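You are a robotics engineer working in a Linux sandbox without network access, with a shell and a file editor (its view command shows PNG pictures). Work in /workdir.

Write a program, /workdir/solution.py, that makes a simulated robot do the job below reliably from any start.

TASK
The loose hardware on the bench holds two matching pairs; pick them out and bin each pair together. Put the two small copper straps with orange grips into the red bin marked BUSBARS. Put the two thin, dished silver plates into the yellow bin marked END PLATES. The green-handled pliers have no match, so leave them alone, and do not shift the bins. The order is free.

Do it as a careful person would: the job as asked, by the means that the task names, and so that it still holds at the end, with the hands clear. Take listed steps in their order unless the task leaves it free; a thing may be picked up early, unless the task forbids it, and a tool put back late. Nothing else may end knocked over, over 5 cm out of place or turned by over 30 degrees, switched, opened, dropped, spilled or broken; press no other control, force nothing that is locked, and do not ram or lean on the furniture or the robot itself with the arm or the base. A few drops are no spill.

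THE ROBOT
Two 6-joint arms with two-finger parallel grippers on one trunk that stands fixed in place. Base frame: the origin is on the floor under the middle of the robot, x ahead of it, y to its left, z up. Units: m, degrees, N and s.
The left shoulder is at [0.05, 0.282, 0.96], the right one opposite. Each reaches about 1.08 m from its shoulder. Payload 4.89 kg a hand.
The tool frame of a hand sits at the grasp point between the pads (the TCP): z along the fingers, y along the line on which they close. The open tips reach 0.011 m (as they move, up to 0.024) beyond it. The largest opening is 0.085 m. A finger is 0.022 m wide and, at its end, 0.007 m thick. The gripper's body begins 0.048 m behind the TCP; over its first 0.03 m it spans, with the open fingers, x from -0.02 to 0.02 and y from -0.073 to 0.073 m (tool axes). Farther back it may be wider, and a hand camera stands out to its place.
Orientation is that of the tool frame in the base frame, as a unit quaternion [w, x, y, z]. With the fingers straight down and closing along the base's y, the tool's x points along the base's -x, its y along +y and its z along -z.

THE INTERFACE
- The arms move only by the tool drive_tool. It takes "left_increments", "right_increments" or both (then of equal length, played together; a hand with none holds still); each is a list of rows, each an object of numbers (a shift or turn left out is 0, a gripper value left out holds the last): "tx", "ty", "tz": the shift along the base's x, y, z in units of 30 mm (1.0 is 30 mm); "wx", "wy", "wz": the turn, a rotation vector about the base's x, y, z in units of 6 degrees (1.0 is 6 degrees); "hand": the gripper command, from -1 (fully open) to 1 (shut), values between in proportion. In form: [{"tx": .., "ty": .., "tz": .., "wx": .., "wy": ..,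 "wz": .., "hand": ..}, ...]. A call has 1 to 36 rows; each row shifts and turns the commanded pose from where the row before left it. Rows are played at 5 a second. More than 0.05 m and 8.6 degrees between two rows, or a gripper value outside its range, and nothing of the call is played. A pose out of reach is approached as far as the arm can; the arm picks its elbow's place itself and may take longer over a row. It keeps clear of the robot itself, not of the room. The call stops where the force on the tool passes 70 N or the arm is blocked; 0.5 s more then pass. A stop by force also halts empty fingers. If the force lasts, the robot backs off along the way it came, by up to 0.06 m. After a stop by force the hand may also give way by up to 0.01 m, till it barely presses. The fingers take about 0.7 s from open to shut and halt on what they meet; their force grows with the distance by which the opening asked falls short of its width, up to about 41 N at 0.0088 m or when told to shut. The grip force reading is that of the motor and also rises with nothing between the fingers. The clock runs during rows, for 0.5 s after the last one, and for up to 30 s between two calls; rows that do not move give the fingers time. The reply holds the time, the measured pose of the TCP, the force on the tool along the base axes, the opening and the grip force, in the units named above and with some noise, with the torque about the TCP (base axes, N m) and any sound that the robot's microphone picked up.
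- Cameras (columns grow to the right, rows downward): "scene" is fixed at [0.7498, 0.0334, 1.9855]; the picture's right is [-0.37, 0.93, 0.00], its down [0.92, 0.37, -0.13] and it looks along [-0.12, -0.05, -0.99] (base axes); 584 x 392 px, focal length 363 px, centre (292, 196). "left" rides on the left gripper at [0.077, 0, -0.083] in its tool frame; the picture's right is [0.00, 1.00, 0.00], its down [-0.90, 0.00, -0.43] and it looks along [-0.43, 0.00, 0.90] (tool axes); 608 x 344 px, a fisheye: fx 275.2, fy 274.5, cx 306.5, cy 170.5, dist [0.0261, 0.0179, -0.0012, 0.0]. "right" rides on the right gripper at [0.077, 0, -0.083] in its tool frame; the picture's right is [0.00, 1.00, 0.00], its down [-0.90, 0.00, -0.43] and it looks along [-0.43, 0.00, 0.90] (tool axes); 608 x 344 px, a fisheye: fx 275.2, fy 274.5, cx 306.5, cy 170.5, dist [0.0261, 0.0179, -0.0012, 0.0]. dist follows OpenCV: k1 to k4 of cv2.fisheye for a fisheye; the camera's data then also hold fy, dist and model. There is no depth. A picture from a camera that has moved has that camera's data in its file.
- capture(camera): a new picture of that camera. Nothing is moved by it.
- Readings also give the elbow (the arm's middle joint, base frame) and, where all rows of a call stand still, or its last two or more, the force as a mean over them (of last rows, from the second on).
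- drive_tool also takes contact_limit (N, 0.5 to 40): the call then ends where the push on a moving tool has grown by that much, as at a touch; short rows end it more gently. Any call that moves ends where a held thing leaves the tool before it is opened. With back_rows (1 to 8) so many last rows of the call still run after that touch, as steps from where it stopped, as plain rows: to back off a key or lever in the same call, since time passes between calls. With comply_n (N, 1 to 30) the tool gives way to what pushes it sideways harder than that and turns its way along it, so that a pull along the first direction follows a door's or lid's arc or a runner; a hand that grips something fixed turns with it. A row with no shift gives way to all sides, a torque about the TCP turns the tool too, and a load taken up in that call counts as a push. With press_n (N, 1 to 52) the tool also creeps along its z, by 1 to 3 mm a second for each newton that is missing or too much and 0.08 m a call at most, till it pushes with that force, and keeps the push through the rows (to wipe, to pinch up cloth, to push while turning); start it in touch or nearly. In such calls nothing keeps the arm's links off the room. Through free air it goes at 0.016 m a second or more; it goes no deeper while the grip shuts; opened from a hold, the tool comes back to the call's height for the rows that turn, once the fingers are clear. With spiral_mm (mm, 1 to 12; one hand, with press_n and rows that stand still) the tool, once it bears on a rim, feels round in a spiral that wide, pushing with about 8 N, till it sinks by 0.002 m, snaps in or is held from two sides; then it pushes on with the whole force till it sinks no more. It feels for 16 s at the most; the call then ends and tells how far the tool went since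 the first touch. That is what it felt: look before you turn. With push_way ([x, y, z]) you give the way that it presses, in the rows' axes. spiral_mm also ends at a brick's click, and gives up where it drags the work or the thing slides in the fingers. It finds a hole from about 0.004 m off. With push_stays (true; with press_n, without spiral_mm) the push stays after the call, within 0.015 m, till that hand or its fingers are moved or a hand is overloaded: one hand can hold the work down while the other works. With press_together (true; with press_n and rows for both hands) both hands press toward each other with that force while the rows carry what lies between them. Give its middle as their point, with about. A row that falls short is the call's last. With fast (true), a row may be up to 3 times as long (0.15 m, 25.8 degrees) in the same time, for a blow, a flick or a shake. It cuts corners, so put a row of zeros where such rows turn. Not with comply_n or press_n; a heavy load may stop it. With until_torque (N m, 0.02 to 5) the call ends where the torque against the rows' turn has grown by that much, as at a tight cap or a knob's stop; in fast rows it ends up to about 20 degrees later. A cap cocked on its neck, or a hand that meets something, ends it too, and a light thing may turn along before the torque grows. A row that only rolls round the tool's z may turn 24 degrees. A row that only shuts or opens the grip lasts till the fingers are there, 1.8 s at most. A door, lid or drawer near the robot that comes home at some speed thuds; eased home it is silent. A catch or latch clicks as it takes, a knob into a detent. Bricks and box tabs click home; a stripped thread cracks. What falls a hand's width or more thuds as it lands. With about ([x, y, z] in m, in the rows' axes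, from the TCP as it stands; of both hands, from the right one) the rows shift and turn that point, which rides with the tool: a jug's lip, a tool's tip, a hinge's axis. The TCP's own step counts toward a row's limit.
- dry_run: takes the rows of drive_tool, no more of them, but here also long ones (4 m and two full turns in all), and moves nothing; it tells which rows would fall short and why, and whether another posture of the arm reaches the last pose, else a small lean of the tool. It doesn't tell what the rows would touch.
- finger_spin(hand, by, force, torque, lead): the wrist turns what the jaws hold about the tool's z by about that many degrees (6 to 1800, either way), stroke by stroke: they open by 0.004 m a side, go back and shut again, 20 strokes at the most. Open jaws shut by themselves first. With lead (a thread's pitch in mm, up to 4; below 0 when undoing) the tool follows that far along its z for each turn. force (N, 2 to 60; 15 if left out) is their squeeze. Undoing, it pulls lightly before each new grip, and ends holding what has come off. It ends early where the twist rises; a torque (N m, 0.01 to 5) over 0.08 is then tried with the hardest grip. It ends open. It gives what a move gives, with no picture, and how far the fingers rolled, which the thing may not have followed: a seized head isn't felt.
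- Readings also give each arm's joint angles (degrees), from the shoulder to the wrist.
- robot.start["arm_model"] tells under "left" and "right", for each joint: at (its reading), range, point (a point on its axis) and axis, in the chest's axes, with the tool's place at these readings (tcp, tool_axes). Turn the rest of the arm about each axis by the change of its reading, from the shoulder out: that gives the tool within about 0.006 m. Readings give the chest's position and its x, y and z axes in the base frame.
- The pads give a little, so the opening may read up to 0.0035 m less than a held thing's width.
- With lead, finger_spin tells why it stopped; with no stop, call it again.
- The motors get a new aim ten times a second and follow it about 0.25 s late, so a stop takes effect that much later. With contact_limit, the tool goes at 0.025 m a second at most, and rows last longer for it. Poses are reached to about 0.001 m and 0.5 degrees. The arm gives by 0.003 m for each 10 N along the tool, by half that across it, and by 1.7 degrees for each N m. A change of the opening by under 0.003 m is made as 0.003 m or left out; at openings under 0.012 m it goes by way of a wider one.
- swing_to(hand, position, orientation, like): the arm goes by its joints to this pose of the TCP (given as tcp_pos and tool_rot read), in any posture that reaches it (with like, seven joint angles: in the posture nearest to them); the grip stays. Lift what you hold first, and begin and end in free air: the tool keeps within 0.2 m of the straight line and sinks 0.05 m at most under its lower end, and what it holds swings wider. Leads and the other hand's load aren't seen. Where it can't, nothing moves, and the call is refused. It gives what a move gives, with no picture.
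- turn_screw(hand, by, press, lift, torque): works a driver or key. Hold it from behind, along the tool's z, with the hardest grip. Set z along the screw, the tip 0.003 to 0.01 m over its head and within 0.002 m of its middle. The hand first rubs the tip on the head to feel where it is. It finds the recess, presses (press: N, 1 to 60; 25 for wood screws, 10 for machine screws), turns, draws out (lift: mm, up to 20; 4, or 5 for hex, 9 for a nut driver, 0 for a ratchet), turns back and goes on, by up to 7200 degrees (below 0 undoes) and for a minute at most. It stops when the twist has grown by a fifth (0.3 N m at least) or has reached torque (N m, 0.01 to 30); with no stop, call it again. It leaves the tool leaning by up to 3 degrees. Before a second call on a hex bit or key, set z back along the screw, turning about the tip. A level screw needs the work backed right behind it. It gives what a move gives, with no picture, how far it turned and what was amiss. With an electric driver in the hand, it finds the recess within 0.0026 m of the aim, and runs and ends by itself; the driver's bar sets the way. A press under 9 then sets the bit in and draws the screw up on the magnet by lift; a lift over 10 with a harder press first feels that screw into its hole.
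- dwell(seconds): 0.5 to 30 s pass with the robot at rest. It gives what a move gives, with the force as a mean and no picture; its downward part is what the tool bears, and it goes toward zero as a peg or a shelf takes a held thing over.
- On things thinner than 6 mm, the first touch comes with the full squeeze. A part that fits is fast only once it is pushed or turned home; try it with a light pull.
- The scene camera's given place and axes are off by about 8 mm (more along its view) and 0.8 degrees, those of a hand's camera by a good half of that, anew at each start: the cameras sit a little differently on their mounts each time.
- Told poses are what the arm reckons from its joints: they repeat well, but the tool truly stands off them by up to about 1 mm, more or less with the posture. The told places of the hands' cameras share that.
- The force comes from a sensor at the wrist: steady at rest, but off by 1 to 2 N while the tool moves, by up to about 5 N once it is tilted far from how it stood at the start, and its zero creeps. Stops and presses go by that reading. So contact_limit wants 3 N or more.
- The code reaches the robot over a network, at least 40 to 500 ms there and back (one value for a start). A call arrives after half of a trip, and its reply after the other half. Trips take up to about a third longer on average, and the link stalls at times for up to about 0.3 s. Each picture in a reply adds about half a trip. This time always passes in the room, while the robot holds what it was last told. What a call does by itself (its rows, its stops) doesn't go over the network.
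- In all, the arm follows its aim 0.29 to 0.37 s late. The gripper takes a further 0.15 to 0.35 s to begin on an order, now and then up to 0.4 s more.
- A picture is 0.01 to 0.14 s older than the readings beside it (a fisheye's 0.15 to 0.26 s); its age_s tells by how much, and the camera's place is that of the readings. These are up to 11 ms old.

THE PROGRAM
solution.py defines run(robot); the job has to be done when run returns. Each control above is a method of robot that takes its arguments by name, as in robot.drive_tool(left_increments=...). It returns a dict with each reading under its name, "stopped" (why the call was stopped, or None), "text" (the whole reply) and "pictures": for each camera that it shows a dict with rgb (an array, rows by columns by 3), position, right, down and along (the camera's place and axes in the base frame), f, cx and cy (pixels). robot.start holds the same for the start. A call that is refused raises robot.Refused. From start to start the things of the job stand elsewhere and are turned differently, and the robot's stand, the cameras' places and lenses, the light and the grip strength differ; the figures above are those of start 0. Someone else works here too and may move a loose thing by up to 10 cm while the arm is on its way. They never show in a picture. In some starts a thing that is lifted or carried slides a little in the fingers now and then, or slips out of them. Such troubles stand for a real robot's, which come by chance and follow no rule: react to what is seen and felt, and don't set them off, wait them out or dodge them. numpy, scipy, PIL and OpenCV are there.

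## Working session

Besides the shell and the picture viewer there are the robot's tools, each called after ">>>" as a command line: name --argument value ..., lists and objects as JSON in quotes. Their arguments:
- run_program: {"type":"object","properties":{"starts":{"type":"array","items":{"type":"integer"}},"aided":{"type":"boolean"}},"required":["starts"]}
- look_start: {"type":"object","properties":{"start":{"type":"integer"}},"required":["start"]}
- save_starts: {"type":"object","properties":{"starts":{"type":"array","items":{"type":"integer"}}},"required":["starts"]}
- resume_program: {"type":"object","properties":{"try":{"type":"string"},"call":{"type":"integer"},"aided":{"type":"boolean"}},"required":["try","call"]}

Start 0 reads:
t: 0.0
left_tcp_pos: [0.4994, 0.2543, 1.2275]
left_tool_rot: [0.0, 0.0, 1.0, 0.0]
left_ft_force: [0.0, 0.0, 0.0]
left_wrist_torque: [0.0, 0.0, 0.0]
left_gripper_width: 0.0853
left_finger_force: 0.1
left_joint angles: [4.1, -4.4, 0.0, 81.8, 77.4, 90.0, 4.0]
left_elbow: [0.027, 0.415, 1.3839]
right_tcp_pos: [0.3571, -0.1524, 1.27]
right_tool_rot: [0.0, 0.0, 1.0, 0.002]
right_ft_force: [0.0, 0.0, 0.0]
right_wrist_torque: [0.0, 0.0, 0.0]
right_gripper_width: 0.0853
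right_finger_force: 0.1
right_joint angles: [22.3, -12.4, 0.0, 82.0, 69.6, 89.8, 22.4]
right_elbow: [-0.0272, -0.448, 1.375]
chest position: [-0.0002, -0.0001, 0.9599]
chest axes: [[1.0, 0.0, 0.0], [0.0, 1.0, 0.0], [0.0, 0.0, 1.0]]
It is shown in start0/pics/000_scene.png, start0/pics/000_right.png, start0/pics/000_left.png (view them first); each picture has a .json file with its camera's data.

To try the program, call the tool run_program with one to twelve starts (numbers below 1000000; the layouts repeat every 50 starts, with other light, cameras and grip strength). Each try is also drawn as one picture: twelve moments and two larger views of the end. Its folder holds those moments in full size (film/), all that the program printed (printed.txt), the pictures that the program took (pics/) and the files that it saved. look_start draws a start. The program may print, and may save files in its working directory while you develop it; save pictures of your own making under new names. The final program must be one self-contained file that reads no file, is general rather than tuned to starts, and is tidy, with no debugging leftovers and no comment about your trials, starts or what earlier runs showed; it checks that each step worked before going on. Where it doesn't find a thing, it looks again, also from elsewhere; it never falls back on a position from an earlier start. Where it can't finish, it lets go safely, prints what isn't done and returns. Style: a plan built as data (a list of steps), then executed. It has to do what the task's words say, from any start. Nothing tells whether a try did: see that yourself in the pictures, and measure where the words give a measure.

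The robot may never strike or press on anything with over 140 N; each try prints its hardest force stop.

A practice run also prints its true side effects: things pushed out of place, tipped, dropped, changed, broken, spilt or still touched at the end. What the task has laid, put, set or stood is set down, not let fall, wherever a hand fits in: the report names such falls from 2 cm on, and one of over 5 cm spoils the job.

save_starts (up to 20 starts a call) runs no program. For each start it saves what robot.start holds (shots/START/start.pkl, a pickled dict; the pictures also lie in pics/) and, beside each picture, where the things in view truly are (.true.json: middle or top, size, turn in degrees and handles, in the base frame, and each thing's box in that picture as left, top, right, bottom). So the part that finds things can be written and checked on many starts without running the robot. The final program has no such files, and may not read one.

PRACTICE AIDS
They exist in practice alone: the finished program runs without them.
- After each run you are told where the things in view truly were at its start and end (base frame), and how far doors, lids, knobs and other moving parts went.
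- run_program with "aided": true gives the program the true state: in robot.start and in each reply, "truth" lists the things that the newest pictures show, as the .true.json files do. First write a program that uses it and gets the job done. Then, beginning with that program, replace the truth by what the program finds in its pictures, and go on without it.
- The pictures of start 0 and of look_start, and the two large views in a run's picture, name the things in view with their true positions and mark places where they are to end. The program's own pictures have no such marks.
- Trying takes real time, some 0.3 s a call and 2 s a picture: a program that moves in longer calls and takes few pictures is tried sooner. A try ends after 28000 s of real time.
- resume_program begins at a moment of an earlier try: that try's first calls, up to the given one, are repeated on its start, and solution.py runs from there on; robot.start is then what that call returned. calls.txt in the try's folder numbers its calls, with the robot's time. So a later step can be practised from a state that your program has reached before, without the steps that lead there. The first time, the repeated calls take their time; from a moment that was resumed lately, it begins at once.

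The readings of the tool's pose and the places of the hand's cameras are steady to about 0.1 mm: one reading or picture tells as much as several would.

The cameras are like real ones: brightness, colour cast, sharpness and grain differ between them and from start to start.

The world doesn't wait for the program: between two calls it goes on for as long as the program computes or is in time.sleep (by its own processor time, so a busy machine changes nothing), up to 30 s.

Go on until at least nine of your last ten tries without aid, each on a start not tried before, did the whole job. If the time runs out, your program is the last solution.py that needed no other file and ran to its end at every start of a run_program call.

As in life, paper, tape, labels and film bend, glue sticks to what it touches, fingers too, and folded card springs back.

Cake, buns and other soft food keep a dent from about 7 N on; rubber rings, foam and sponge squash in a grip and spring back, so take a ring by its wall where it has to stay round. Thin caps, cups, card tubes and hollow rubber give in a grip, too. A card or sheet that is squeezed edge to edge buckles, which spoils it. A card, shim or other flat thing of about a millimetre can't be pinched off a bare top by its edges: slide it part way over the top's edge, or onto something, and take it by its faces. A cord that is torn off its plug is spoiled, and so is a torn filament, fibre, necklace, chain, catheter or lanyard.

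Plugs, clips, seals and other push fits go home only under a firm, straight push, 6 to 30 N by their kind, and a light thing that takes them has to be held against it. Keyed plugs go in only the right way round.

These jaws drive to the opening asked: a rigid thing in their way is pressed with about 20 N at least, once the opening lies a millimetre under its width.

```bash
cd /workdir; ls -laR . | head -50; cat start0/pics/*.json; nproc; free -g; python -V; pip list 2>/dev/null | head -80
```

```text
.:
total 16
drwxr-xr-x  4 agent agent 4096 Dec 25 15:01 .
drwxr-xr-x 22 root  root  4096 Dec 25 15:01 ..
drwxr-xr-x  2 agent agent 4096 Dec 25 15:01 pics
drwxr-xr-x  3 agent agent 4096 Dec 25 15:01 start0

./pics:
total 8
drwxr-xr-x 2 agent agent 4096 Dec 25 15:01 .
drwxr-xr-x 4 agent agent 4096 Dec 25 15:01 ..

./start0:
total 12
drwxr-xr-x 3 agent agent 4096 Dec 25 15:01 .
drwxr-xr-x 4 agent agent 4096 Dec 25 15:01 ..
drwxr-xr-x 2 agent agent 4096 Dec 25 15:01 pics

./start0/pics:
total 900
drwxr-xr-x 2 agent agent   4096 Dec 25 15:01 .
drwxr-xr-x 3 agent agent   4096 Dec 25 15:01 ..
-rw-r--r-- 1 agent agent    264 Jan  1  1970 000_left.json
-rw-r--r-- 1 agent agent 271099 Jan  1  1970 000_left.png
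-rw-r--r-- 1 agent agent    264 Jan  1  1970 000_right.json
-rw-r--r-- 1 agent agent 316196 Jan  1  1970 000_right.png
-rw-r--r-- 1 agent agent    196 Jan  1  1970 000_scene.json
-rw-r--r-- 1 agent agent 304308 Jan  1  1970 000_scene.png
{"position": [0.4229, 0.2545, 1.3104], "right": [0.0007, 1.0, 0.0003], "down": [0.903, -0.0007, 0.4297], "along": [0.4297, -0.0, -0.903], "f": 275.2, "cx": 306.5, "cy": 170.5, "fy": 274.5, "dist": [0.0261, 0.0179, -0.0012, 0.0], "model": "fisheye", "age_s": 0.169}{"position": [0.2809, -0.1534, 1.3536], "right": [0.0006, 1.0, 0.0034], "down": [0.9029, -0.002, 0.43], "along": [0.43, 0.0028, -0.9029], "f": 275.2, "cx": 306.5, "cy": 170.5, "fy": 274.5, "dist": [0.0261, 0.0179, -0.0012, 0.0], "model": "fisheye", "age_s": 0.225}{"position": [0.7498, 0.0334, 1.9855], "right": [-0.3709, 0.9287, 0.0], "down": [0.9205, 0.3677, -0.132], "along": [-0.1226, -0.049, -0.9912], "f": 363.1, "cx": 292.0, "cy": 196.0, "age_s": 0.087}2
               total        used        free      shared  buff/cache   available
Mem:               3           0           3           0           0           3
Swap:              0           0           0
Python 3.13.15
```

View /workdir/start0/pics/000_scene.png

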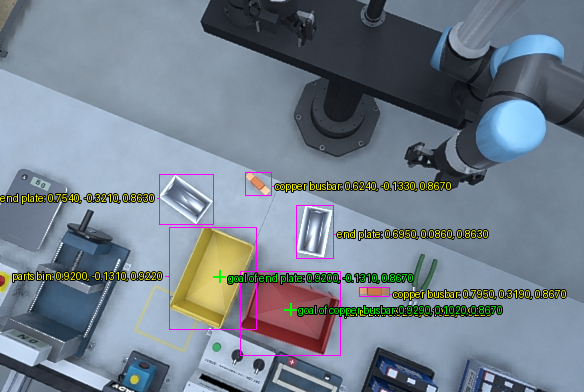

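View /workdir/start0/pics/000_right.png

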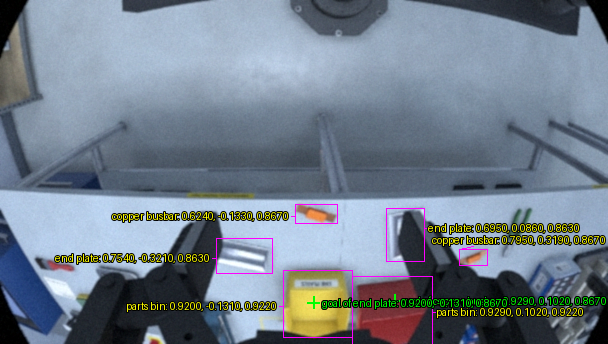

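View /workdir/start0/pics/000_left.png

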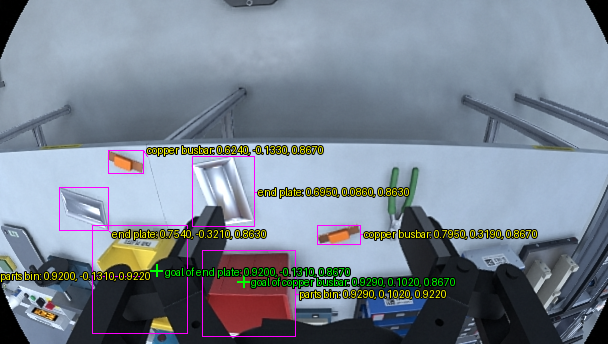

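>>> save_starts --starts '[0,1,2,3,4,5,6,7,8,9,10,11,12,13,14,15,16,17,18,19]'

```text
shots/0: start.pkl, pics/000_scene.true.json, pics/000_right.true.json, pics/000_left.true.json
shots/1: start.pkl, pics/000_scene.true.json, pics/000_right.true.json, pics/000_left.true.json
shots/2: start.pkl, pics/000_scene.true.json, pics/000_right.true.json, pics/000_left.true.json
shots/3: start.pkl, pics/000_scene.true.json, pics/000_right.true.json, pics/000_left.true.json
shots/4: start.pkl, pics/000_scene.true.json, pics/000_right.true.json, pics/000_left.true.json
shots/5: start.pkl, pics/000_scene.true.json, pics/000_right.true.json, pics/000_left.true.json
shots/6: start.pkl, pics/000_scene.true.json, pics/000_right.true.json, pics/000_left.true.json
shots/7: start.pkl, pics/000_scene.true.json, pics/000_right.true.json, pics/000_left.true.json
shots/8: start.pkl, pics/000_scene.true.json, pics/000_right.true.json, pics/000_left.true.json
shots/9: start.pkl, pics/000_scene.true.json, pics/000_right.true.json, pics/000_left.true.json
shots/10: start.pkl, pics/000_scene.true.json, pics/000_right.true.json, pics/000_left.true.json
shots/11: start.pkl, pics/000_scene.true.json, pics/000_right.true.json, pics/000_left.true.json
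shots/12: start.pkl, pics/000_scene.true.json, pics/000_right.true.json, pics/000_left.true.json
shots/13: start.pkl, pics/000_scene.true.json, pics/000_right.true.json, pics/000_left.true.json
shots/14: start.pkl, pics/000_scene.true.json, pics/000_right.true.json, pics/000_left.true.json
shots/15: start.pkl, pics/000_scene.true.json, pics/000_right.true.json, pics/000_left.true.json
shots/16: start.pkl, pics/000_scene.true.json, pics/000_right.true.json, pics/000_left.true.json
shots/17: start.pkl, pics/000_scene.true.json, pics/000_right.true.json, pics/000_left.true.json
shots/18: start.pkl, pics/000_scene.true.json, pics/000_right.true.json, pics/000_left.true.json
shots/19: start.pkl, pics/000_scene.true.json, pics/000_right.true.json, pics/000_left.true.json
```

```bash
cd /workdir; ls -R shots | head -30; cat shots/0/pics/*.true.json; python -c "
import cv2,scipy,numpy;print(cv2.__version__,scipy.__version__,numpy.__version__)
import pickle
d=pickle.load(open('shots/0/start.pkl','rb'))
for k,v in d.items():
    if k!='pictures': print(k,v)
for k,v in d['pictures'].items(): print(k,{a:b for a,b in v.items() if a!='rgb'})
"
```

```text
shots:
0
1
10
11
12
13
14
15
16
17
18
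19
2
3
4
5
6
7
8
9

shots/0:
pics
start.pkl

shots/0/pics:
000_left.json
000_left.png
000_left.true.json
{"time_s": 0.0, "things": [{"name": "copper busbar", "centre": [0.795, 0.319, 0.867], "size": [0.09, 0.025, 0.014], "yaw": 110.0, "tilt": 0, "foot_top_z": [0.86, 0.874], "box": [317, 225, 360, 244]}, {"name": "parts bin", "centre": [0.929, 0.102, 0.922], "size": [0.15, 0.235, 0.125], "yaw": 4.0, "tilt": 0, "foot_top_z": [0.86, 0.985], "handles": [[0.938, -0.012, 0.925]], "box": [202, 250, 295, 336]}, {"name": "copper busbar", "centre": [0.624, -0.133, 0.867], "size": [0.09, 0.025, 0.014], "yaw": -110.0, "tilt": 0, "foot_top_z": [0.86, 0.874], "box": [108, 150, 143, 173]}, {"name": "end plate", "centre": [0.695, 0.086, 0.863], "size": [0.148, 0.088, 0.006], "yaw": -169.0, "tilt": 0, "foot_top_z": [0.86, 0.866], "box": [192, 156, 254, 226]}, {"name": "parts bin", "centre": [0.92, -0.131, 0.922], "size": [0.15, 0.235, 0.125], "yaw": -90.0, "tilt": 0, "foot_top_z": [0.86, 0.985], "handles": [[0.806, -0.131, 0.925]], "box": [92, 225, 187, 333]}, {"name": "end plate", "centre": [0.754, -0.321, 0.863], "size": [0.148, 0.088, 0.006], "yaw": -103.0, "tilt": 0, "foot_top_z": [0.86, 0.866], "box": [59, 187, 108, 230]}]}{"time_s": 0.0, "things": [{"name": "copper busbar", "centre": [0.795, 0.319, 0.867], "size": [0.09, 0.025, 0.014], "yaw": 110.0, "tilt": 0, "foot_top_z": [0.86, 0.874], "box": [459, 249, 487, 265]}, {"name": "parts bin", "centre": [0.929, 0.102, 0.922], "size": [0.15, 0.235, 0.125], "yaw": 4.0, "tilt": 0, "foot_top_z": [0.86, 0.985], "handles": [[0.938, -0.012, 0.925]], "box": [352, 276, 432, 349]}, {"name": "copper busbar", "centre": [0.624, -0.133, 0.867], "size": [0.09, 0.025, 0.014], "yaw": -110.0, "tilt": 0, "foot_top_z": [0.86, 0.874], "box": [295, 204, 337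, 223]}, {"name": "end plate", "centre": [0.695, 0.086, 0.863], "size": [0.148, 0.088, 0.006], "yaw": -169.0, "tilt": 0, "foot_top_z": [0.86, 0.866], "box": [386, 208, 424, 261]}, {"name": "parts bin", "centre": [0.92, -0.131, 0.922], "size": [0.15, 0.235, 0.125], "yaw": -90.0, "tilt": 0, "foot_top_z": [0.86, 0.985], "handles": [[0.806, -0.131, 0.925]], "box": [283, 270, 352, 337]}, {"name": "end plate", "centre": [0.754, -0.321, 0.863], "size": [0.148, 0.088, 0.006], "yaw": -103.0, "tilt": 0, "foot_top_z": [0.86, 0.866], "box": [216, 238, 272, 273]}]}{"time_s": 0.0, "things": [{"name": "copper busbar", "centre": [0.795, 0.319, 0.867], "size": [0.09, 0.025, 0.014], "yaw": 110.0, "tilt": 0, "foot_top_z": [0.86, 0.874], "box": [359, 287, 389, 296]}, {"name": "parts bin", "centre": [0.929, 0.102, 0.922], "size": [0.15, 0.235, 0.125], "yaw": 4.0, "tilt": 0, "foot_top_z": [0.86, 0.985], "handles": [[0.938, -0.012, 0.925]], "box": [240, 271, 340, 355]}, {"name": "copper busbar", "centre": [0.624, -0.133, 0.867], "size": [0.09, 0.025, 0.014], "yaw": -110.0, "tilt": 0, "foot_top_z": [0.86, 0.874], "box": [245, 172, 271, 195]}, {"name": "end plate", "centre": [0.695, 0.086, 0.863], "size": [0.148, 0.088, 0.006], "yaw": -169.0, "tilt": 0, "foot_top_z": [0.86, 0.866], "box": [296, 205, 333, 258]}, {"name": "parts bin", "centre": [0.92, -0.131, 0.922], "size": [0.15, 0.235, 0.125], "yaw": -90.0, "tilt": 0, "foot_top_z": [0.86, 0.985], "handles": [[0.806, -0.131, 0.925]], "box": [169, 227, 256, 329]}, {"name": "end plate", "centre": [0.754, -0.321, 0.863], "size": [0.148, 0.088, 0.006], "yaw": -103.0, "tilt": 0, "foot_top_z": [0.86, 0.866], "box": [159, 174, 213, 224]}]}4.12.0 1.16.1 2.3.5
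stopped None
text t: 0.0
left_tcp_pos: [0.4994, 0.2543, 1.2275]
left_tool_rot: [0.0, 0.0, 1.0, 0.0]
left_ft_force: [0.0, 0.0, 0.0]
left_wrist_torque: [0.0, 0.0, 0.0]
left_gripper_width: 0.0853
left_finger_force: 0.1
left_joint angles: [4.1, -4.4, 0.0, 81.8, 77.4, 90.0, 4.0]
left_elbow: [0.027, 0.415, 1.3839]
right_tcp_pos: [0.3571, -0.1524, 1.27]
right_tool_rot: [0.0, 0.0, 1.0, 0.002]
right_ft_force: [0.0, 0.0, 0.0]
right_wrist_torque: [0.0, 0.0, 0.0]
right_gripper_width: 0.0853
right_finger_force: 0.1
right_joint angles: [22.3, -12.4, 0.0, 82.0, 69.6, 89.8, 22.4]
right_elbow: [-0.0272, -0.448, 1.375]
chest position: [-0.0002, -0.0001, 0.9599]
chest axes: [[1.0, 0.0, 0.0], [0.0, 1.0, 0.0], [0.0, 0.0, 1.0]]
t 0.0
left_tcp_pos [0.4994, 0.2543, 1.2275]
left_tool_rot [0.0, 0.0, 1.0, 0.0]
left_ft_force [0.0, 0.0, 0.0]
left_wrist_torque [0.0, 0.0, 0.0]
left_gripper_width 0.0853
left_finger_force 0.1
left_joint angles [4.1, -4.4, 0.0, 81.8, 77.4, 90.0, 4.0]
left_elbow [0.027, 0.415, 1.3839]
right_tcp_pos [0.3571, -0.1524, 1.27]
right_tool_rot [0.0, 0.0, 1.0, 0.002]
right_ft_force [0.0, 0.0, 0.0]
right_wrist_torque [0.0, 0.0, 0.0]
right_gripper_width 0.0853
right_finger_force 0.1
right_joint angles [22.3, -12.4, 0.0, 82.0, 69.6, 89.8, 22.4]
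right_elbow [-0.0272, -0.448, 1.375]
chest position [-0.0002, -0.0001, 0.9599]
chest axes [[1.0, 0.0, 0.0], [0.0, 1.0, 0.0], [0.0, 0.0, 1.0]]
arm_model {'left': {'at': [4.06, -4.4, 0.0, 81.76, 77.35, 89.98, 4.02], 'range': [[-170.0, 170.0], [-95.0, 112.0], [0.0, 0.0], [2.0, 164.0], [-66.0, 273.0], [-170.0, 170.0], [-175.0, 175.0]], 'point': [[0.06, 0.42, 0.0], [0.0502, 0.2823, 0.0], [0.0502, 0.2823, 0.0], [0.027, 0.4153, 0.4238], [0.4086, 0.3882, 0.5095], [0.3996, 0.2616, 0.5095], [0.4993, 0.2544, 0.4095]], 'axis': [[0.0, 0.0, -1.0], [0.0708, 0.9975, 0.0], [0.0, 0.0, 0.0], [0.0708, 0.9975, 0.0], [-0.0708, -0.9975, 0.0], [0.9975, -0.0708, -0.0002], [0.0002, 0.0004, 1.0]], 'slides': [False, False, False, False, False, False, False], 'tcp': [0.4993, 0.2544, 0.2674], 'tool_axes': [[-1.0, 0.0008, 0.0002], [0.0008, 1.0, -0.0004], [-0.0002, -0.0004, -1.0]]}, 'right': {'at': [22.34, -12.38, 0.0, 81.95, 69.61, 89.85, 22.39], 'range': [[-170.0, 170.0], [-95.0, 112.0], [0.0, 0.0], [2.0, 164.0], [-66.0, 273.0], [-170.0, 170.0], [-175.0, 175.0]], 'point': [[0.06, -0.42, 0.0], [0.0076, -0.2924, 0.0], [0.0076, -0.2924, 0.0], [-0.027, -0.4482, 0.4151], [0.3128, -0.3086, 0.552], [0.2645, -0.1911, 0.552], [0.357, -0.1528, 0.452]], 'axis': [[0.0, 0.0, 1.0], [-0.3801, 0.925, 0.0], [0.0, 0.0, 0.0], [-0.3801, 0.925, 0.0], [0.3801, -0.925, 0.0], [-0.925, -0.3801, -0.0008], [-0.0003, 0.0028, -1.0]], 'slides': [False, False, False, False, False, False, False], 'tcp': [0.357, -0.1524, 0.31], 'tool_axes': [[-1.0, 0.0008, 0.0003], [0.0008, 1.0, 0.0028], [-0.0003, 0.0028, -1.0]]}}
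scene {'position': array([0.7498, 0.0334, 1.9855]), 'right': array([-0.3709,  0.9287,  0.    ]), 'down': array([ 0.9205,  0.3677, -0.132 ]), 'along': array([-0.1226, -0.049 , -0.9912]), 'f': 363.1, 'cx': 292.0, 'cy': 196.0, 'age_s': 0.087}
right {'position': array([ 0.2809, -0.1534,  1.3536]), 'right': array([6.0e-04, 1.0e+00, 3.4e-03]), 'down': array([ 0.9029, -0.002 ,  0.43  ]), 'along': array([ 0.43  ,  0.0028, -0.9029]), 'f': 275.2, 'cx': 306.5, 'cy': 170.5, 'fy': 274.5, 'dist': array([ 0.0261,  0.0179, -0.0012,  0.    ]), 'model': 'fisheye', 'age_s': 0.225}
left {'position': array([0.4229, 0.2545, 1.3104]), 'right': array([7.e-04, 1.e+00, 3.e-04]), 'down': array([ 9.030e-01, -7.000e-04,  4.297e-01]), 'along': array([ 0.4297, -0.    , -0.903 ]), 'f': 275.2, 'cx': 306.5, 'cy': 170.5, 'fy': 274.5, 'dist': array([ 0.0261,  0.0179, -0.0012,  0.    ]), 'model': 'fisheye', 'age_s': 0.169}
```

```bash
cd /workdir; mkdir -p dev; cat > dev/mont.py <<'E'
import pickle,cv2,numpy as np,sys,json
ims=[]
for s in range(20):
    d=pickle.load(open(f'shots/{s}/start.pkl','rb'))
    im=d['pictures']['scene']['rgb'].copy()
    im=np.ascontiguousarray(im)
    cv2.putText(im,str(s),(5,25),0,1,(255,255,0),2)
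    ims.append(im)
    p=d['pictures']['scene']
    print(s,im.shape,p['position'],p['along'],p['right'],p['f'],d['left_tcp_pos'],d['right_tcp_pos'],d['chest position'])
    seen={}
    for c in ['scene','left','right']:
        for t in json.load(open(f'shots/{s}/pics/000_{c}.true.json'))['things']:
            seen.setdefault((t['name'],tuple(t['centre']),tuple(t['size']),t['yaw']),[]).append(c[0])
    for k in sorted(seen): print('   ',k,''.join(seen[k]))
for j in range(0,20,6):
    L=ims[j:j+6]
    while len(L)<6: L.append(np.zeros_like(L[0]))
    cv2.imwrite(f'dev/m{j//6}.png',np.vstack([np.hstack(L[:3]),np.hstack(L[3:])])[:,:,::-1])
E
python dev/mont.py
```

```text
0 (392, 584, 3) [0.7498 0.0334 1.9855] [-0.1226 -0.049  -0.9912] [-0.3709  0.9287  0.    ] 363.1 [0.4994, 0.2543, 1.2275] [0.3571, -0.1524, 1.27] [-0.0002, -0.0001, 0.9599]
    ('copper busbar', (0.624, -0.133, 0.867), (0.09, 0.025, 0.014), -110.0) slr
    ('copper busbar', (0.795, 0.319, 0.867), (0.09, 0.025, 0.014), 110.0) slr
    ('end plate', (0.695, 0.086, 0.863), (0.148, 0.088, 0.006), -169.0) slr
    ('end plate', (0.754, -0.321, 0.863), (0.148, 0.088, 0.006), -103.0) slr
    ('parts bin', (0.92, -0.131, 0.922), (0.15, 0.235, 0.125), -90.0) slr
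    ('parts bin', (0.929, 0.102, 0.922), (0.15, 0.235, 0.125), 4.0) slr
1 (392, 584, 3) [ 0.8774 -0.1161  1.9712] [-0.2342 -0.038  -0.9714] [-0.1601  0.9871  0.    ] 431.6 [0.3775, 0.0892, 1.2872] [0.4238, -0.2128, 1.2444] [0.0, -0.0001, 0.9598]
    ('copper busbar', (0.623, -0.093, 0.867), (0.09, 0.025, 0.014), 102.0) slr
    ('copper busbar', (0.624, 0.115, 0.867), (0.09, 0.025, 0.014), -167.0) slr
    ('end plate', (0.64, 0.026, 0.863), (0.148, 0.088, 0.006), 0.0) slr
    ('end plate', (0.751, -0.493, 0.863), (0.148, 0.088, 0.006), -115.0) slr
    ('parts bin', (0.839, 0.044, 0.922), (0.15, 0.235, 0.125), 10.0) slr
    ('parts bin', (0.87, -0.224, 0.922), (0.15, 0.235, 0.125), -90.0) slr
2 (392, 584, 3) [0.6101 0.0954 1.9545] [-0.003  -0.0796 -0.9968] [-0.9993  0.0371  0.    ] 497.4 [0.4152, 0.2296, 1.267] [0.3711, -0.1126, 1.3012] [0.0, -0.0, 0.9599]
    ('copper busbar', (0.581, 0.28, 0.867), (0.09, 0.025, 0.014), 57.0) slr
    ('copper busbar', (0.65, -0.01, 0.867), (0.09, 0.025, 0.014), 0.0) slr
    ('end plate', (0.587, 0.108, 0.863), (0.148, 0.088, 0.006), -100.0) slr
    ('end plate', (0.598, -0.126, 0.863), (0.148, 0.088, 0.006), 100.0) slr
    ('parts bin', (0.833, -0.122, 0.922), (0.15, 0.235, 0.125), 168.0) slr
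    ('parts bin', (0.843, 0.151, 0.922), (0.15, 0.235, 0.125), -172.0) slr
3 (392, 584, 3) [7.213e-01 2.000e-04 2.004e+00] [-0.2131 -0.148  -0.9658] [-0.5706  0.8212  0.    ] 488.0 [0.3838, 0.0525, 1.2192] [0.3789, -0.2856, 1.2956] [-0.0001, -0.0, 0.9599]
    ('copper busbar', (0.52, -0.443, 0.867), (0.09, 0.025, 0.014), 63.0) slr
    ('copper busbar', (0.569, 0.14, 0.867), (0.09, 0.025, 0.014), 122.0) slr
    ('end plate', (0.577, -0.097, 0.863), (0.148, 0.088, 0.006), 36.0) slr
    ('end plate', (0.638, -0.532, 0.863), (0.148, 0.088, 0.006), 110.0) slr
    ('parts bin', (0.816, -0.072, 0.922), (0.15, 0.235, 0.125), -11.0) slr
    ('parts bin', (0.82, -0.305, 0.922), (0.15, 0.235, 0.125), -90.0) slr
4 (392, 584, 3) [ 0.6036 -0.2846  1.9606] [ 0.0751  0.2941 -0.9528] [ 0.9689 -0.2475  0.    ] 403.5 [0.3633, 0.1364, 1.2945] [0.3548, -0.1568, 1.2816] [0.0, -0.0, 0.9599]
    ('copper busbar', (0.747, -0.02, 0.867), (0.09, 0.025, 0.014), -13.0) slr
    ('copper busbar', (0.751, 0.343, 0.867), (0.09, 0.025, 0.014), 180.0) slr
    ('end plate', (0.673, -0.299, 0.863), (0.148, 0.088, 0.006), -43.0) slr
    ('end plate', (0.681, 0.149, 0.863), (0.148, 0.088, 0.006), 165.0) slr
    ('parts bin', (0.904, -0.248, 0.922), (0.15, 0.235, 0.125), -99.0) slr
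    ('parts bin', (0.936, 0.067, 0.922), (0.15, 0.235, 0.125), 5.0) slr
5 (392, 584, 3) [ 0.8643 -0.0852  1.955 ] [-0.2279  0.0244 -0.9734] [0.1065 0.9943 0.    ] 360.1 [0.3765, 0.0941, 1.2651] [0.3553, -0.1546, 1.2951] [-0.0001, -0.0, 0.96]
    ('copper busbar', (0.596, -0.157, 0.867), (0.09, 0.025, 0.014), -5.0) slr
    ('copper busbar', (0.64, 0.02, 0.867), (0.09, 0.025, 0.014), -44.0) slr
    ('end plate', (0.61, 0.131, 0.863), (0.148, 0.088, 0.006), -4.0) slr
    ('end plate', (0.614, -0.317, 0.863), (0.148, 0.088, 0.006), 102.0) slr
    ('parts bin', (0.82, 0.112, 0.922), (0.15, 0.235, 0.125), 6.0) slr
    ('parts bin', (0.893, -0.216, 0.922), (0.15, 0.235, 0.125), 29.0) slr
6 (392, 584, 3) [0.8022 0.2577 2.0126] [-0.2159 -0.2717 -0.9379] [-0.7829  0.6222  0.    ] 486.4 [0.4363, 0.1861, 1.2447] [0.372, -0.11, 1.2863] [-0.0001, 0.0, 0.9599]
    ('copper busbar', (0.538, -0.067, 0.867), (0.09, 0.025, 0.014), -104.0) slr
    ('copper busbar', (0.557, 0.367, 0.867), (0.09, 0.025, 0.014), -36.0) slr
    ('end plate', (0.588, 0.2, 0.863), (0.148, 0.088, 0.006), -125.0) slr
    ('end plate', (0.639, -0.132, 0.863), (0.148, 0.088, 0.006), -92.0) slr
    ('parts bin', (0.827, 0.11, 0.922), (0.15, 0.235, 0.125), 26.0) slr
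    ('parts bin', (0.837, -0.25, 0.922), (0.15, 0.235, 0.125), -47.0) slr
7 (392, 584, 3) [ 0.9481 -0.3246  1.9291] [-0.3031  0.149  -0.9412] [0.4412 0.8974 0.    ] 380.0 [0.4542, 0.1357, 1.2085] [0.4613, -0.3187, 1.2472] [-0.0001, -0.0, 0.9601]
    ('copper busbar', (0.587, -0.282, 0.867), (0.09, 0.025, 0.014), -152.0) slr
    ('copper busbar', (0.678, 0.195, 0.867), (0.09, 0.025, 0.014), 136.0) slr
    ('end plate', (0.605, -0.47, 0.863), (0.148, 0.088, 0.006), 111.0) slr
    ('end plate', (0.66, 0.005, 0.863), (0.148, 0.088, 0.006), 98.0) slr
    ('parts bin', (0.842, -0.009, 0.922), (0.15, 0.235, 0.125), 14.0) slr
    ('parts bin', (0.87, -0.279, 0.922), (0.15, 0.235, 0.125), -90.0) slr
    ('pliers', (0.671, 0.283, 0.868), (0.173, 0.04, 0.016), 0.0) slr
8 (392, 584, 3) [0.8222 0.0842 1.9493] [-0.2151 -0.0822 -0.9731] [-0.3568  0.9342  0.    ] 401.1 [0.3462, 0.1744, 1.3028] [0.3731, -0.1056, 1.2497] [0.0, 0.0002, 0.9599]
    ('copper busbar', (0.701, -0.129, 0.867), (0.09, 0.025, 0.014), -59.0) slr
    ('copper busbar', (0.715, 0.339, 0.867), (0.09, 0.025, 0.014), 175.0) slr
    ('end plate', (0.632, 0.189, 0.863), (0.148, 0.088, 0.006), 1.0) slr
    ('end plate', (0.683, -0.29, 0.863), (0.148, 0.088, 0.006), -6.0) slr
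    ('parts bin', (0.857, 0.152, 0.922), (0.15, 0.235, 0.125), -89.0) slr
    ('parts bin', (0.9, -0.107, 0.922), (0.15, 0.235, 0.125), -152.0) slr
9 (392, 584, 3) [0.8555 0.1126 1.9438] [-0.1935 -0.1311 -0.9723] [-0.561   0.8278  0.    ] 402.5 [0.4338, 0.1905, 1.2462] [0.4559, -0.1331, 1.201] [0.0001, -0.0, 0.96]
    ('copper busbar', (0.639, -0.073, 0.867), (0.09, 0.025, 0.014), -47.0) slr
    ('copper busbar', (0.654, 0.273, 0.867), (0.09, 0.025, 0.014), 48.0) slr
    ('end plate', (0.656, -0.252, 0.863), (0.148, 0.088, 0.006), -173.0) slr
    ('end plate', (0.705, 0.137, 0.863), (0.148, 0.088, 0.006), -12.0) slr
    ('parts bin', (0.92, 0.159, 0.922), (0.15, 0.235, 0.125), -90.0) slr
    ('parts bin', (0.928, -0.111, 0.922), (0.15, 0.235, 0.125), -124.0) slr
10 (392, 584, 3) [0.8209 0.0358 1.9713] [-0.1775  0.0217 -0.9839] [0.1216 0.9926 0.    ] 391.6 [0.4115, 0.2357, 1.2895] [0.3684, -0.1211, 1.2784] [0.0001, 0.0, 0.9601]
    ('copper busbar', (0.773, 0.361, 0.867), (0.09, 0.025, 0.014), -47.0) slr
    ('copper busbar', (0.774, 0.064, 0.867), (0.09, 0.025, 0.014), -92.0) slr
    ('end plate', (0.641, 0.28, 0.863), (0.148, 0.088, 0.006), -99.0) slr
    ('end plate', (0.695, -0.252, 0.863), (0.148, 0.088, 0.006), -93.0) slr
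    ('parts bin', (0.883, -0.153, 0.922), (0.15, 0.235, 0.125), 16.0) slr
    ('parts bin', (0.937, 0.174, 0.922), (0.15, 0.235, 0.125), 0.0) slr
11 (392, 584, 3) [ 0.8307 -0.0495  2.0156] [-0.2     0.1523 -0.9679] [0.6057 0.7957 0.    ] 355.9 [0.4327, 0.3562, 1.2599] [0.472, -0.0444, 1.1759] [0.0, -0.0001, 0.96]
    ('copper busbar', (0.619, 0.033, 0.867), (0.09, 0.025, 0.014), 76.0) slr
    ('copper busbar', (0.629, 0.603, 0.867), (0.09, 0.025, 0.014), -19.0) slr
    ('end plate', (0.683, 0.425, 0.863), (0.148, 0.088, 0.006), 2.0) slr
    ('end plate', (0.751, -0.217, 0.863), (0.148, 0.088, 0.006), 12.0) slr
    ('parts bin', (0.87, 0.25, 0.922), (0.15, 0.235, 0.125), -90.0) slr
    ('parts bin', (0.877, 0.019, 0.922), (0.15, 0.235, 0.125), 156.0) slr
12 (392, 584, 3) [ 0.7184 -0.0807  1.9738] [-0.0711  0.0842 -0.9939] [0.7641 0.645  0.    ] 338.3 [0.5228, 0.203, 1.1976] [0.3568, -0.1525, 1.2743] [0.0001, 0.0001, 0.9601]
    ('copper busbar', (0.551, 0.26, 0.867), (0.09, 0.025, 0.014), -170.0) slr
    ('copper busbar', (0.725, 0.069, 0.867), (0.09, 0.025, 0.014), 66.0) slr
    ('end plate', (0.584, 0.118, 0.863), (0.148, 0.088, 0.006), -100.0) slr
    ('end plate', (0.71, -0.287, 0.863), (0.148, 0.088, 0.006), 92.0) slr
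    ('parts bin', (0.82, 0.21, 0.922), (0.15, 0.235, 0.125), -90.0) slr
    ('parts bin', (0.883, -0.157, 0.922), (0.15, 0.235, 0.125), -163.0) slr
    ('pliers', (0.621, 0.472, 0.868), (0.173, 0.04, 0.016), 0.0) slr
13 (392, 584, 3) [ 0.7529 -0.0356  1.927 ] [-0.1486  0.0621 -0.9869] [0.3857 0.9226 0.    ] 347.0 [0.3649, 0.1315, 1.2984] [0.3522, -0.1631, 1.2789] [-0.0001, 0.0001, 0.96]
    ('copper busbar', (0.605, -0.091, 0.867), (0.09, 0.025, 0.014), 128.0) slr
    ('copper busbar', (0.765, 0.234, 0.867), (0.09, 0.025, 0.014), 91.0) slr
    ('end plate', (0.62, -0.244, 0.863), (0.148, 0.088, 0.006), -24.0) slr
    ('end plate', (0.621, 0.069, 0.863), (0.148, 0.088, 0.006), -117.0) slr
    ('parts bin', (0.829, -0.163, 0.922), (0.15, 0.235, 0.125), -170.0) slr
    ('parts bin', (0.874, 0.174, 0.922), (0.15, 0.235, 0.125), -180.0) slr
14 (392, 584, 3) [0.6326 0.2441 1.9553] [ 0.0269 -0.2361 -0.9714] [-0.9935 -0.1134  0.    ] 382.8 [0.4958, 0.2613, 1.2188] [0.3686, -0.1196, 1.2726] [-0.0002, -0.0002, 0.9599]
    ('copper busbar', (0.583, -0.129, 0.867), (0.09, 0.025, 0.014), -131.0) slr
    ('copper busbar', (0.62, 0.342, 0.867), (0.09, 0.025, 0.014), 84.0) slr
    ('end plate', (0.637, -0.334, 0.863), (0.148, 0.088, 0.006), 134.0) slr
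    ('end plate', (0.656, 0.143, 0.863), (0.148, 0.088, 0.006), 105.0) slr
    ('parts bin', (0.855, -0.198, 0.922), (0.15, 0.235, 0.125), -167.0) slr
    ('parts bin', (0.912, 0.137, 0.922), (0.15, 0.235, 0.125), 0.0) slr
    ('pliers', (0.671, 0.43, 0.868), (0.173, 0.04, 0.016), 0.0) slr
15 (392, 584, 3) [1.0387e+00 1.6000e-03 1.9153e+00] [-0.3816  0.0961 -0.9193] [0.2442 0.9697 0.    ] 397.9 [0.4153, 0.2293, 1.2558] [0.3822, -0.068, 1.2874] [-0.0001, 0.0001, 0.96]
    ('copper busbar', (0.684, 0.038, 0.867), (0.09, 0.025, 0.014), -12.0) slr
    ('copper busbar', (0.694, 0.457, 0.867), (0.09, 0.025, 0.014), 28.0) slr
    ('end plate', (0.655, 0.172, 0.863), (0.148, 0.088, 0.006), 71.0) slr
    ('end plate', (0.74, -0.22, 0.863), (0.148, 0.088, 0.006), -104.0) slr
    ('parts bin', (0.83, 0.214, 0.922), (0.15, 0.235, 0.125), -171.0) slr
    ('parts bin', (0.87, -0.038, 0.922), (0.15, 0.235, 0.125), -90.0) slr
16 (392, 584, 3) [ 0.6886 -0.5831  1.992 ] [-0.0351  0.2916 -0.9559] [0.9929 0.1194 0.    ] 366.0 [0.3874, 0.0147, 1.2549] [0.4988, -0.567, 1.2008] [0.0001, 0.0, 0.96]
    ('copper busbar', (0.574, -0.309, 0.867), (0.09, 0.025, 0.014), 134.0) slr
    ('copper busbar', (0.582, -0.022, 0.867), (0.09, 0.025, 0.014), -166.0) slr
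    ('end plate', (0.642, -0.625, 0.863), (0.148, 0.088, 0.006), 77.0) slr
    ('end plate', (0.65, -0.136, 0.863), (0.148, 0.088, 0.006), 92.0) slr
    ('parts bin', (0.853, -0.198, 0.922), (0.15, 0.235, 0.125), -82.0) slr
    ('parts bin', (0.87, -0.395, 0.922), (0.15, 0.235, 0.125), -90.0) slr
17 (392, 584, 3) [0.6269 0.0551 1.9501] [ 0.0602 -0.0702 -0.9957] [-0.7589 -0.6511  0.    ] 354.4 [0.3726, 0.1072, 1.2373] [0.5019, -0.2495, 1.2343] [-0.0, 0.0, 0.9599]
    ('copper busbar', (0.657, 0.231, 0.867), (0.09, 0.025, 0.014), 113.0) slr
    ('copper busbar', (0.662, -0.052, 0.867), (0.09, 0.025, 0.014), -21.0) slr
    ('end plate', (0.65, -0.342, 0.863), (0.148, 0.088, 0.006), 110.0) slr
    ('end plate', (0.692, 0.056, 0.863), (0.148, 0.088, 0.006), -163.0) slr
    ('parts bin', (0.899, -0.193, 0.922), (0.15, 0.235, 0.125), 66.0) slr
    ('parts bin', (0.921, 0.186, 0.922), (0.15, 0.235, 0.125), 7.0) slr
18 (392, 584, 3) [ 1.01   -0.2356  1.9203] [-0.3164  0.1784 -0.9317] [0.4911 0.8711 0.    ] 349.9 [0.4362, 0.1863, 1.2295] [0.45, -0.1485, 1.2255] [0.0002, 0.0002, 0.9599]
    ('copper busbar', (0.721, 0.049, 0.867), (0.09, 0.025, 0.014), -13.0) slr
    ('copper busbar', (0.822, 0.207, 0.867), (0.09, 0.025, 0.014), 97.0) slr
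    ('end plate', (0.707, 0.191, 0.863), (0.148, 0.088, 0.006), 114.0) slr
    ('end plate', (0.756, -0.404, 0.863), (0.148, 0.088, 0.006), -7.0) slr
    ('parts bin', (0.934, -0.196, 0.922), (0.15, 0.235, 0.125), -6.0) slr
    ('parts bin', (0.968, 0.116, 0.922), (0.15, 0.235, 0.125), 171.0) slr
19 (392, 584, 3) [ 0.8351 -0.1977  1.975 ] [-0.1903  0.1312 -0.9729] [0.5675 0.8234 0.    ] 316.0 [0.3666, 0.126, 1.2958] [0.3389, -0.1886, 1.3034] [-0.0001, 0.0, 0.96]
    ('copper busbar', (0.655, 0.27, 0.867), (0.09, 0.025, 0.014), -164.0) slr
    ('copper busbar', (0.684, -0.189, 0.867), (0.09, 0.025, 0.014), 33.0) slr
    ('end plate', (0.732, 0.021, 0.863), (0.148, 0.088, 0.006), 94.0) slr
    ('end plate', (0.793, -0.396, 0.863), (0.148, 0.088, 0.006), -2.0) slr
    ('parts bin', (0.902, -0.19, 0.922), (0.15, 0.235, 0.125), -62.0) slr
    ('parts bin', (0.916, 0.046, 0.922), (0.15, 0.235, 0.125), -89.0) slr
```

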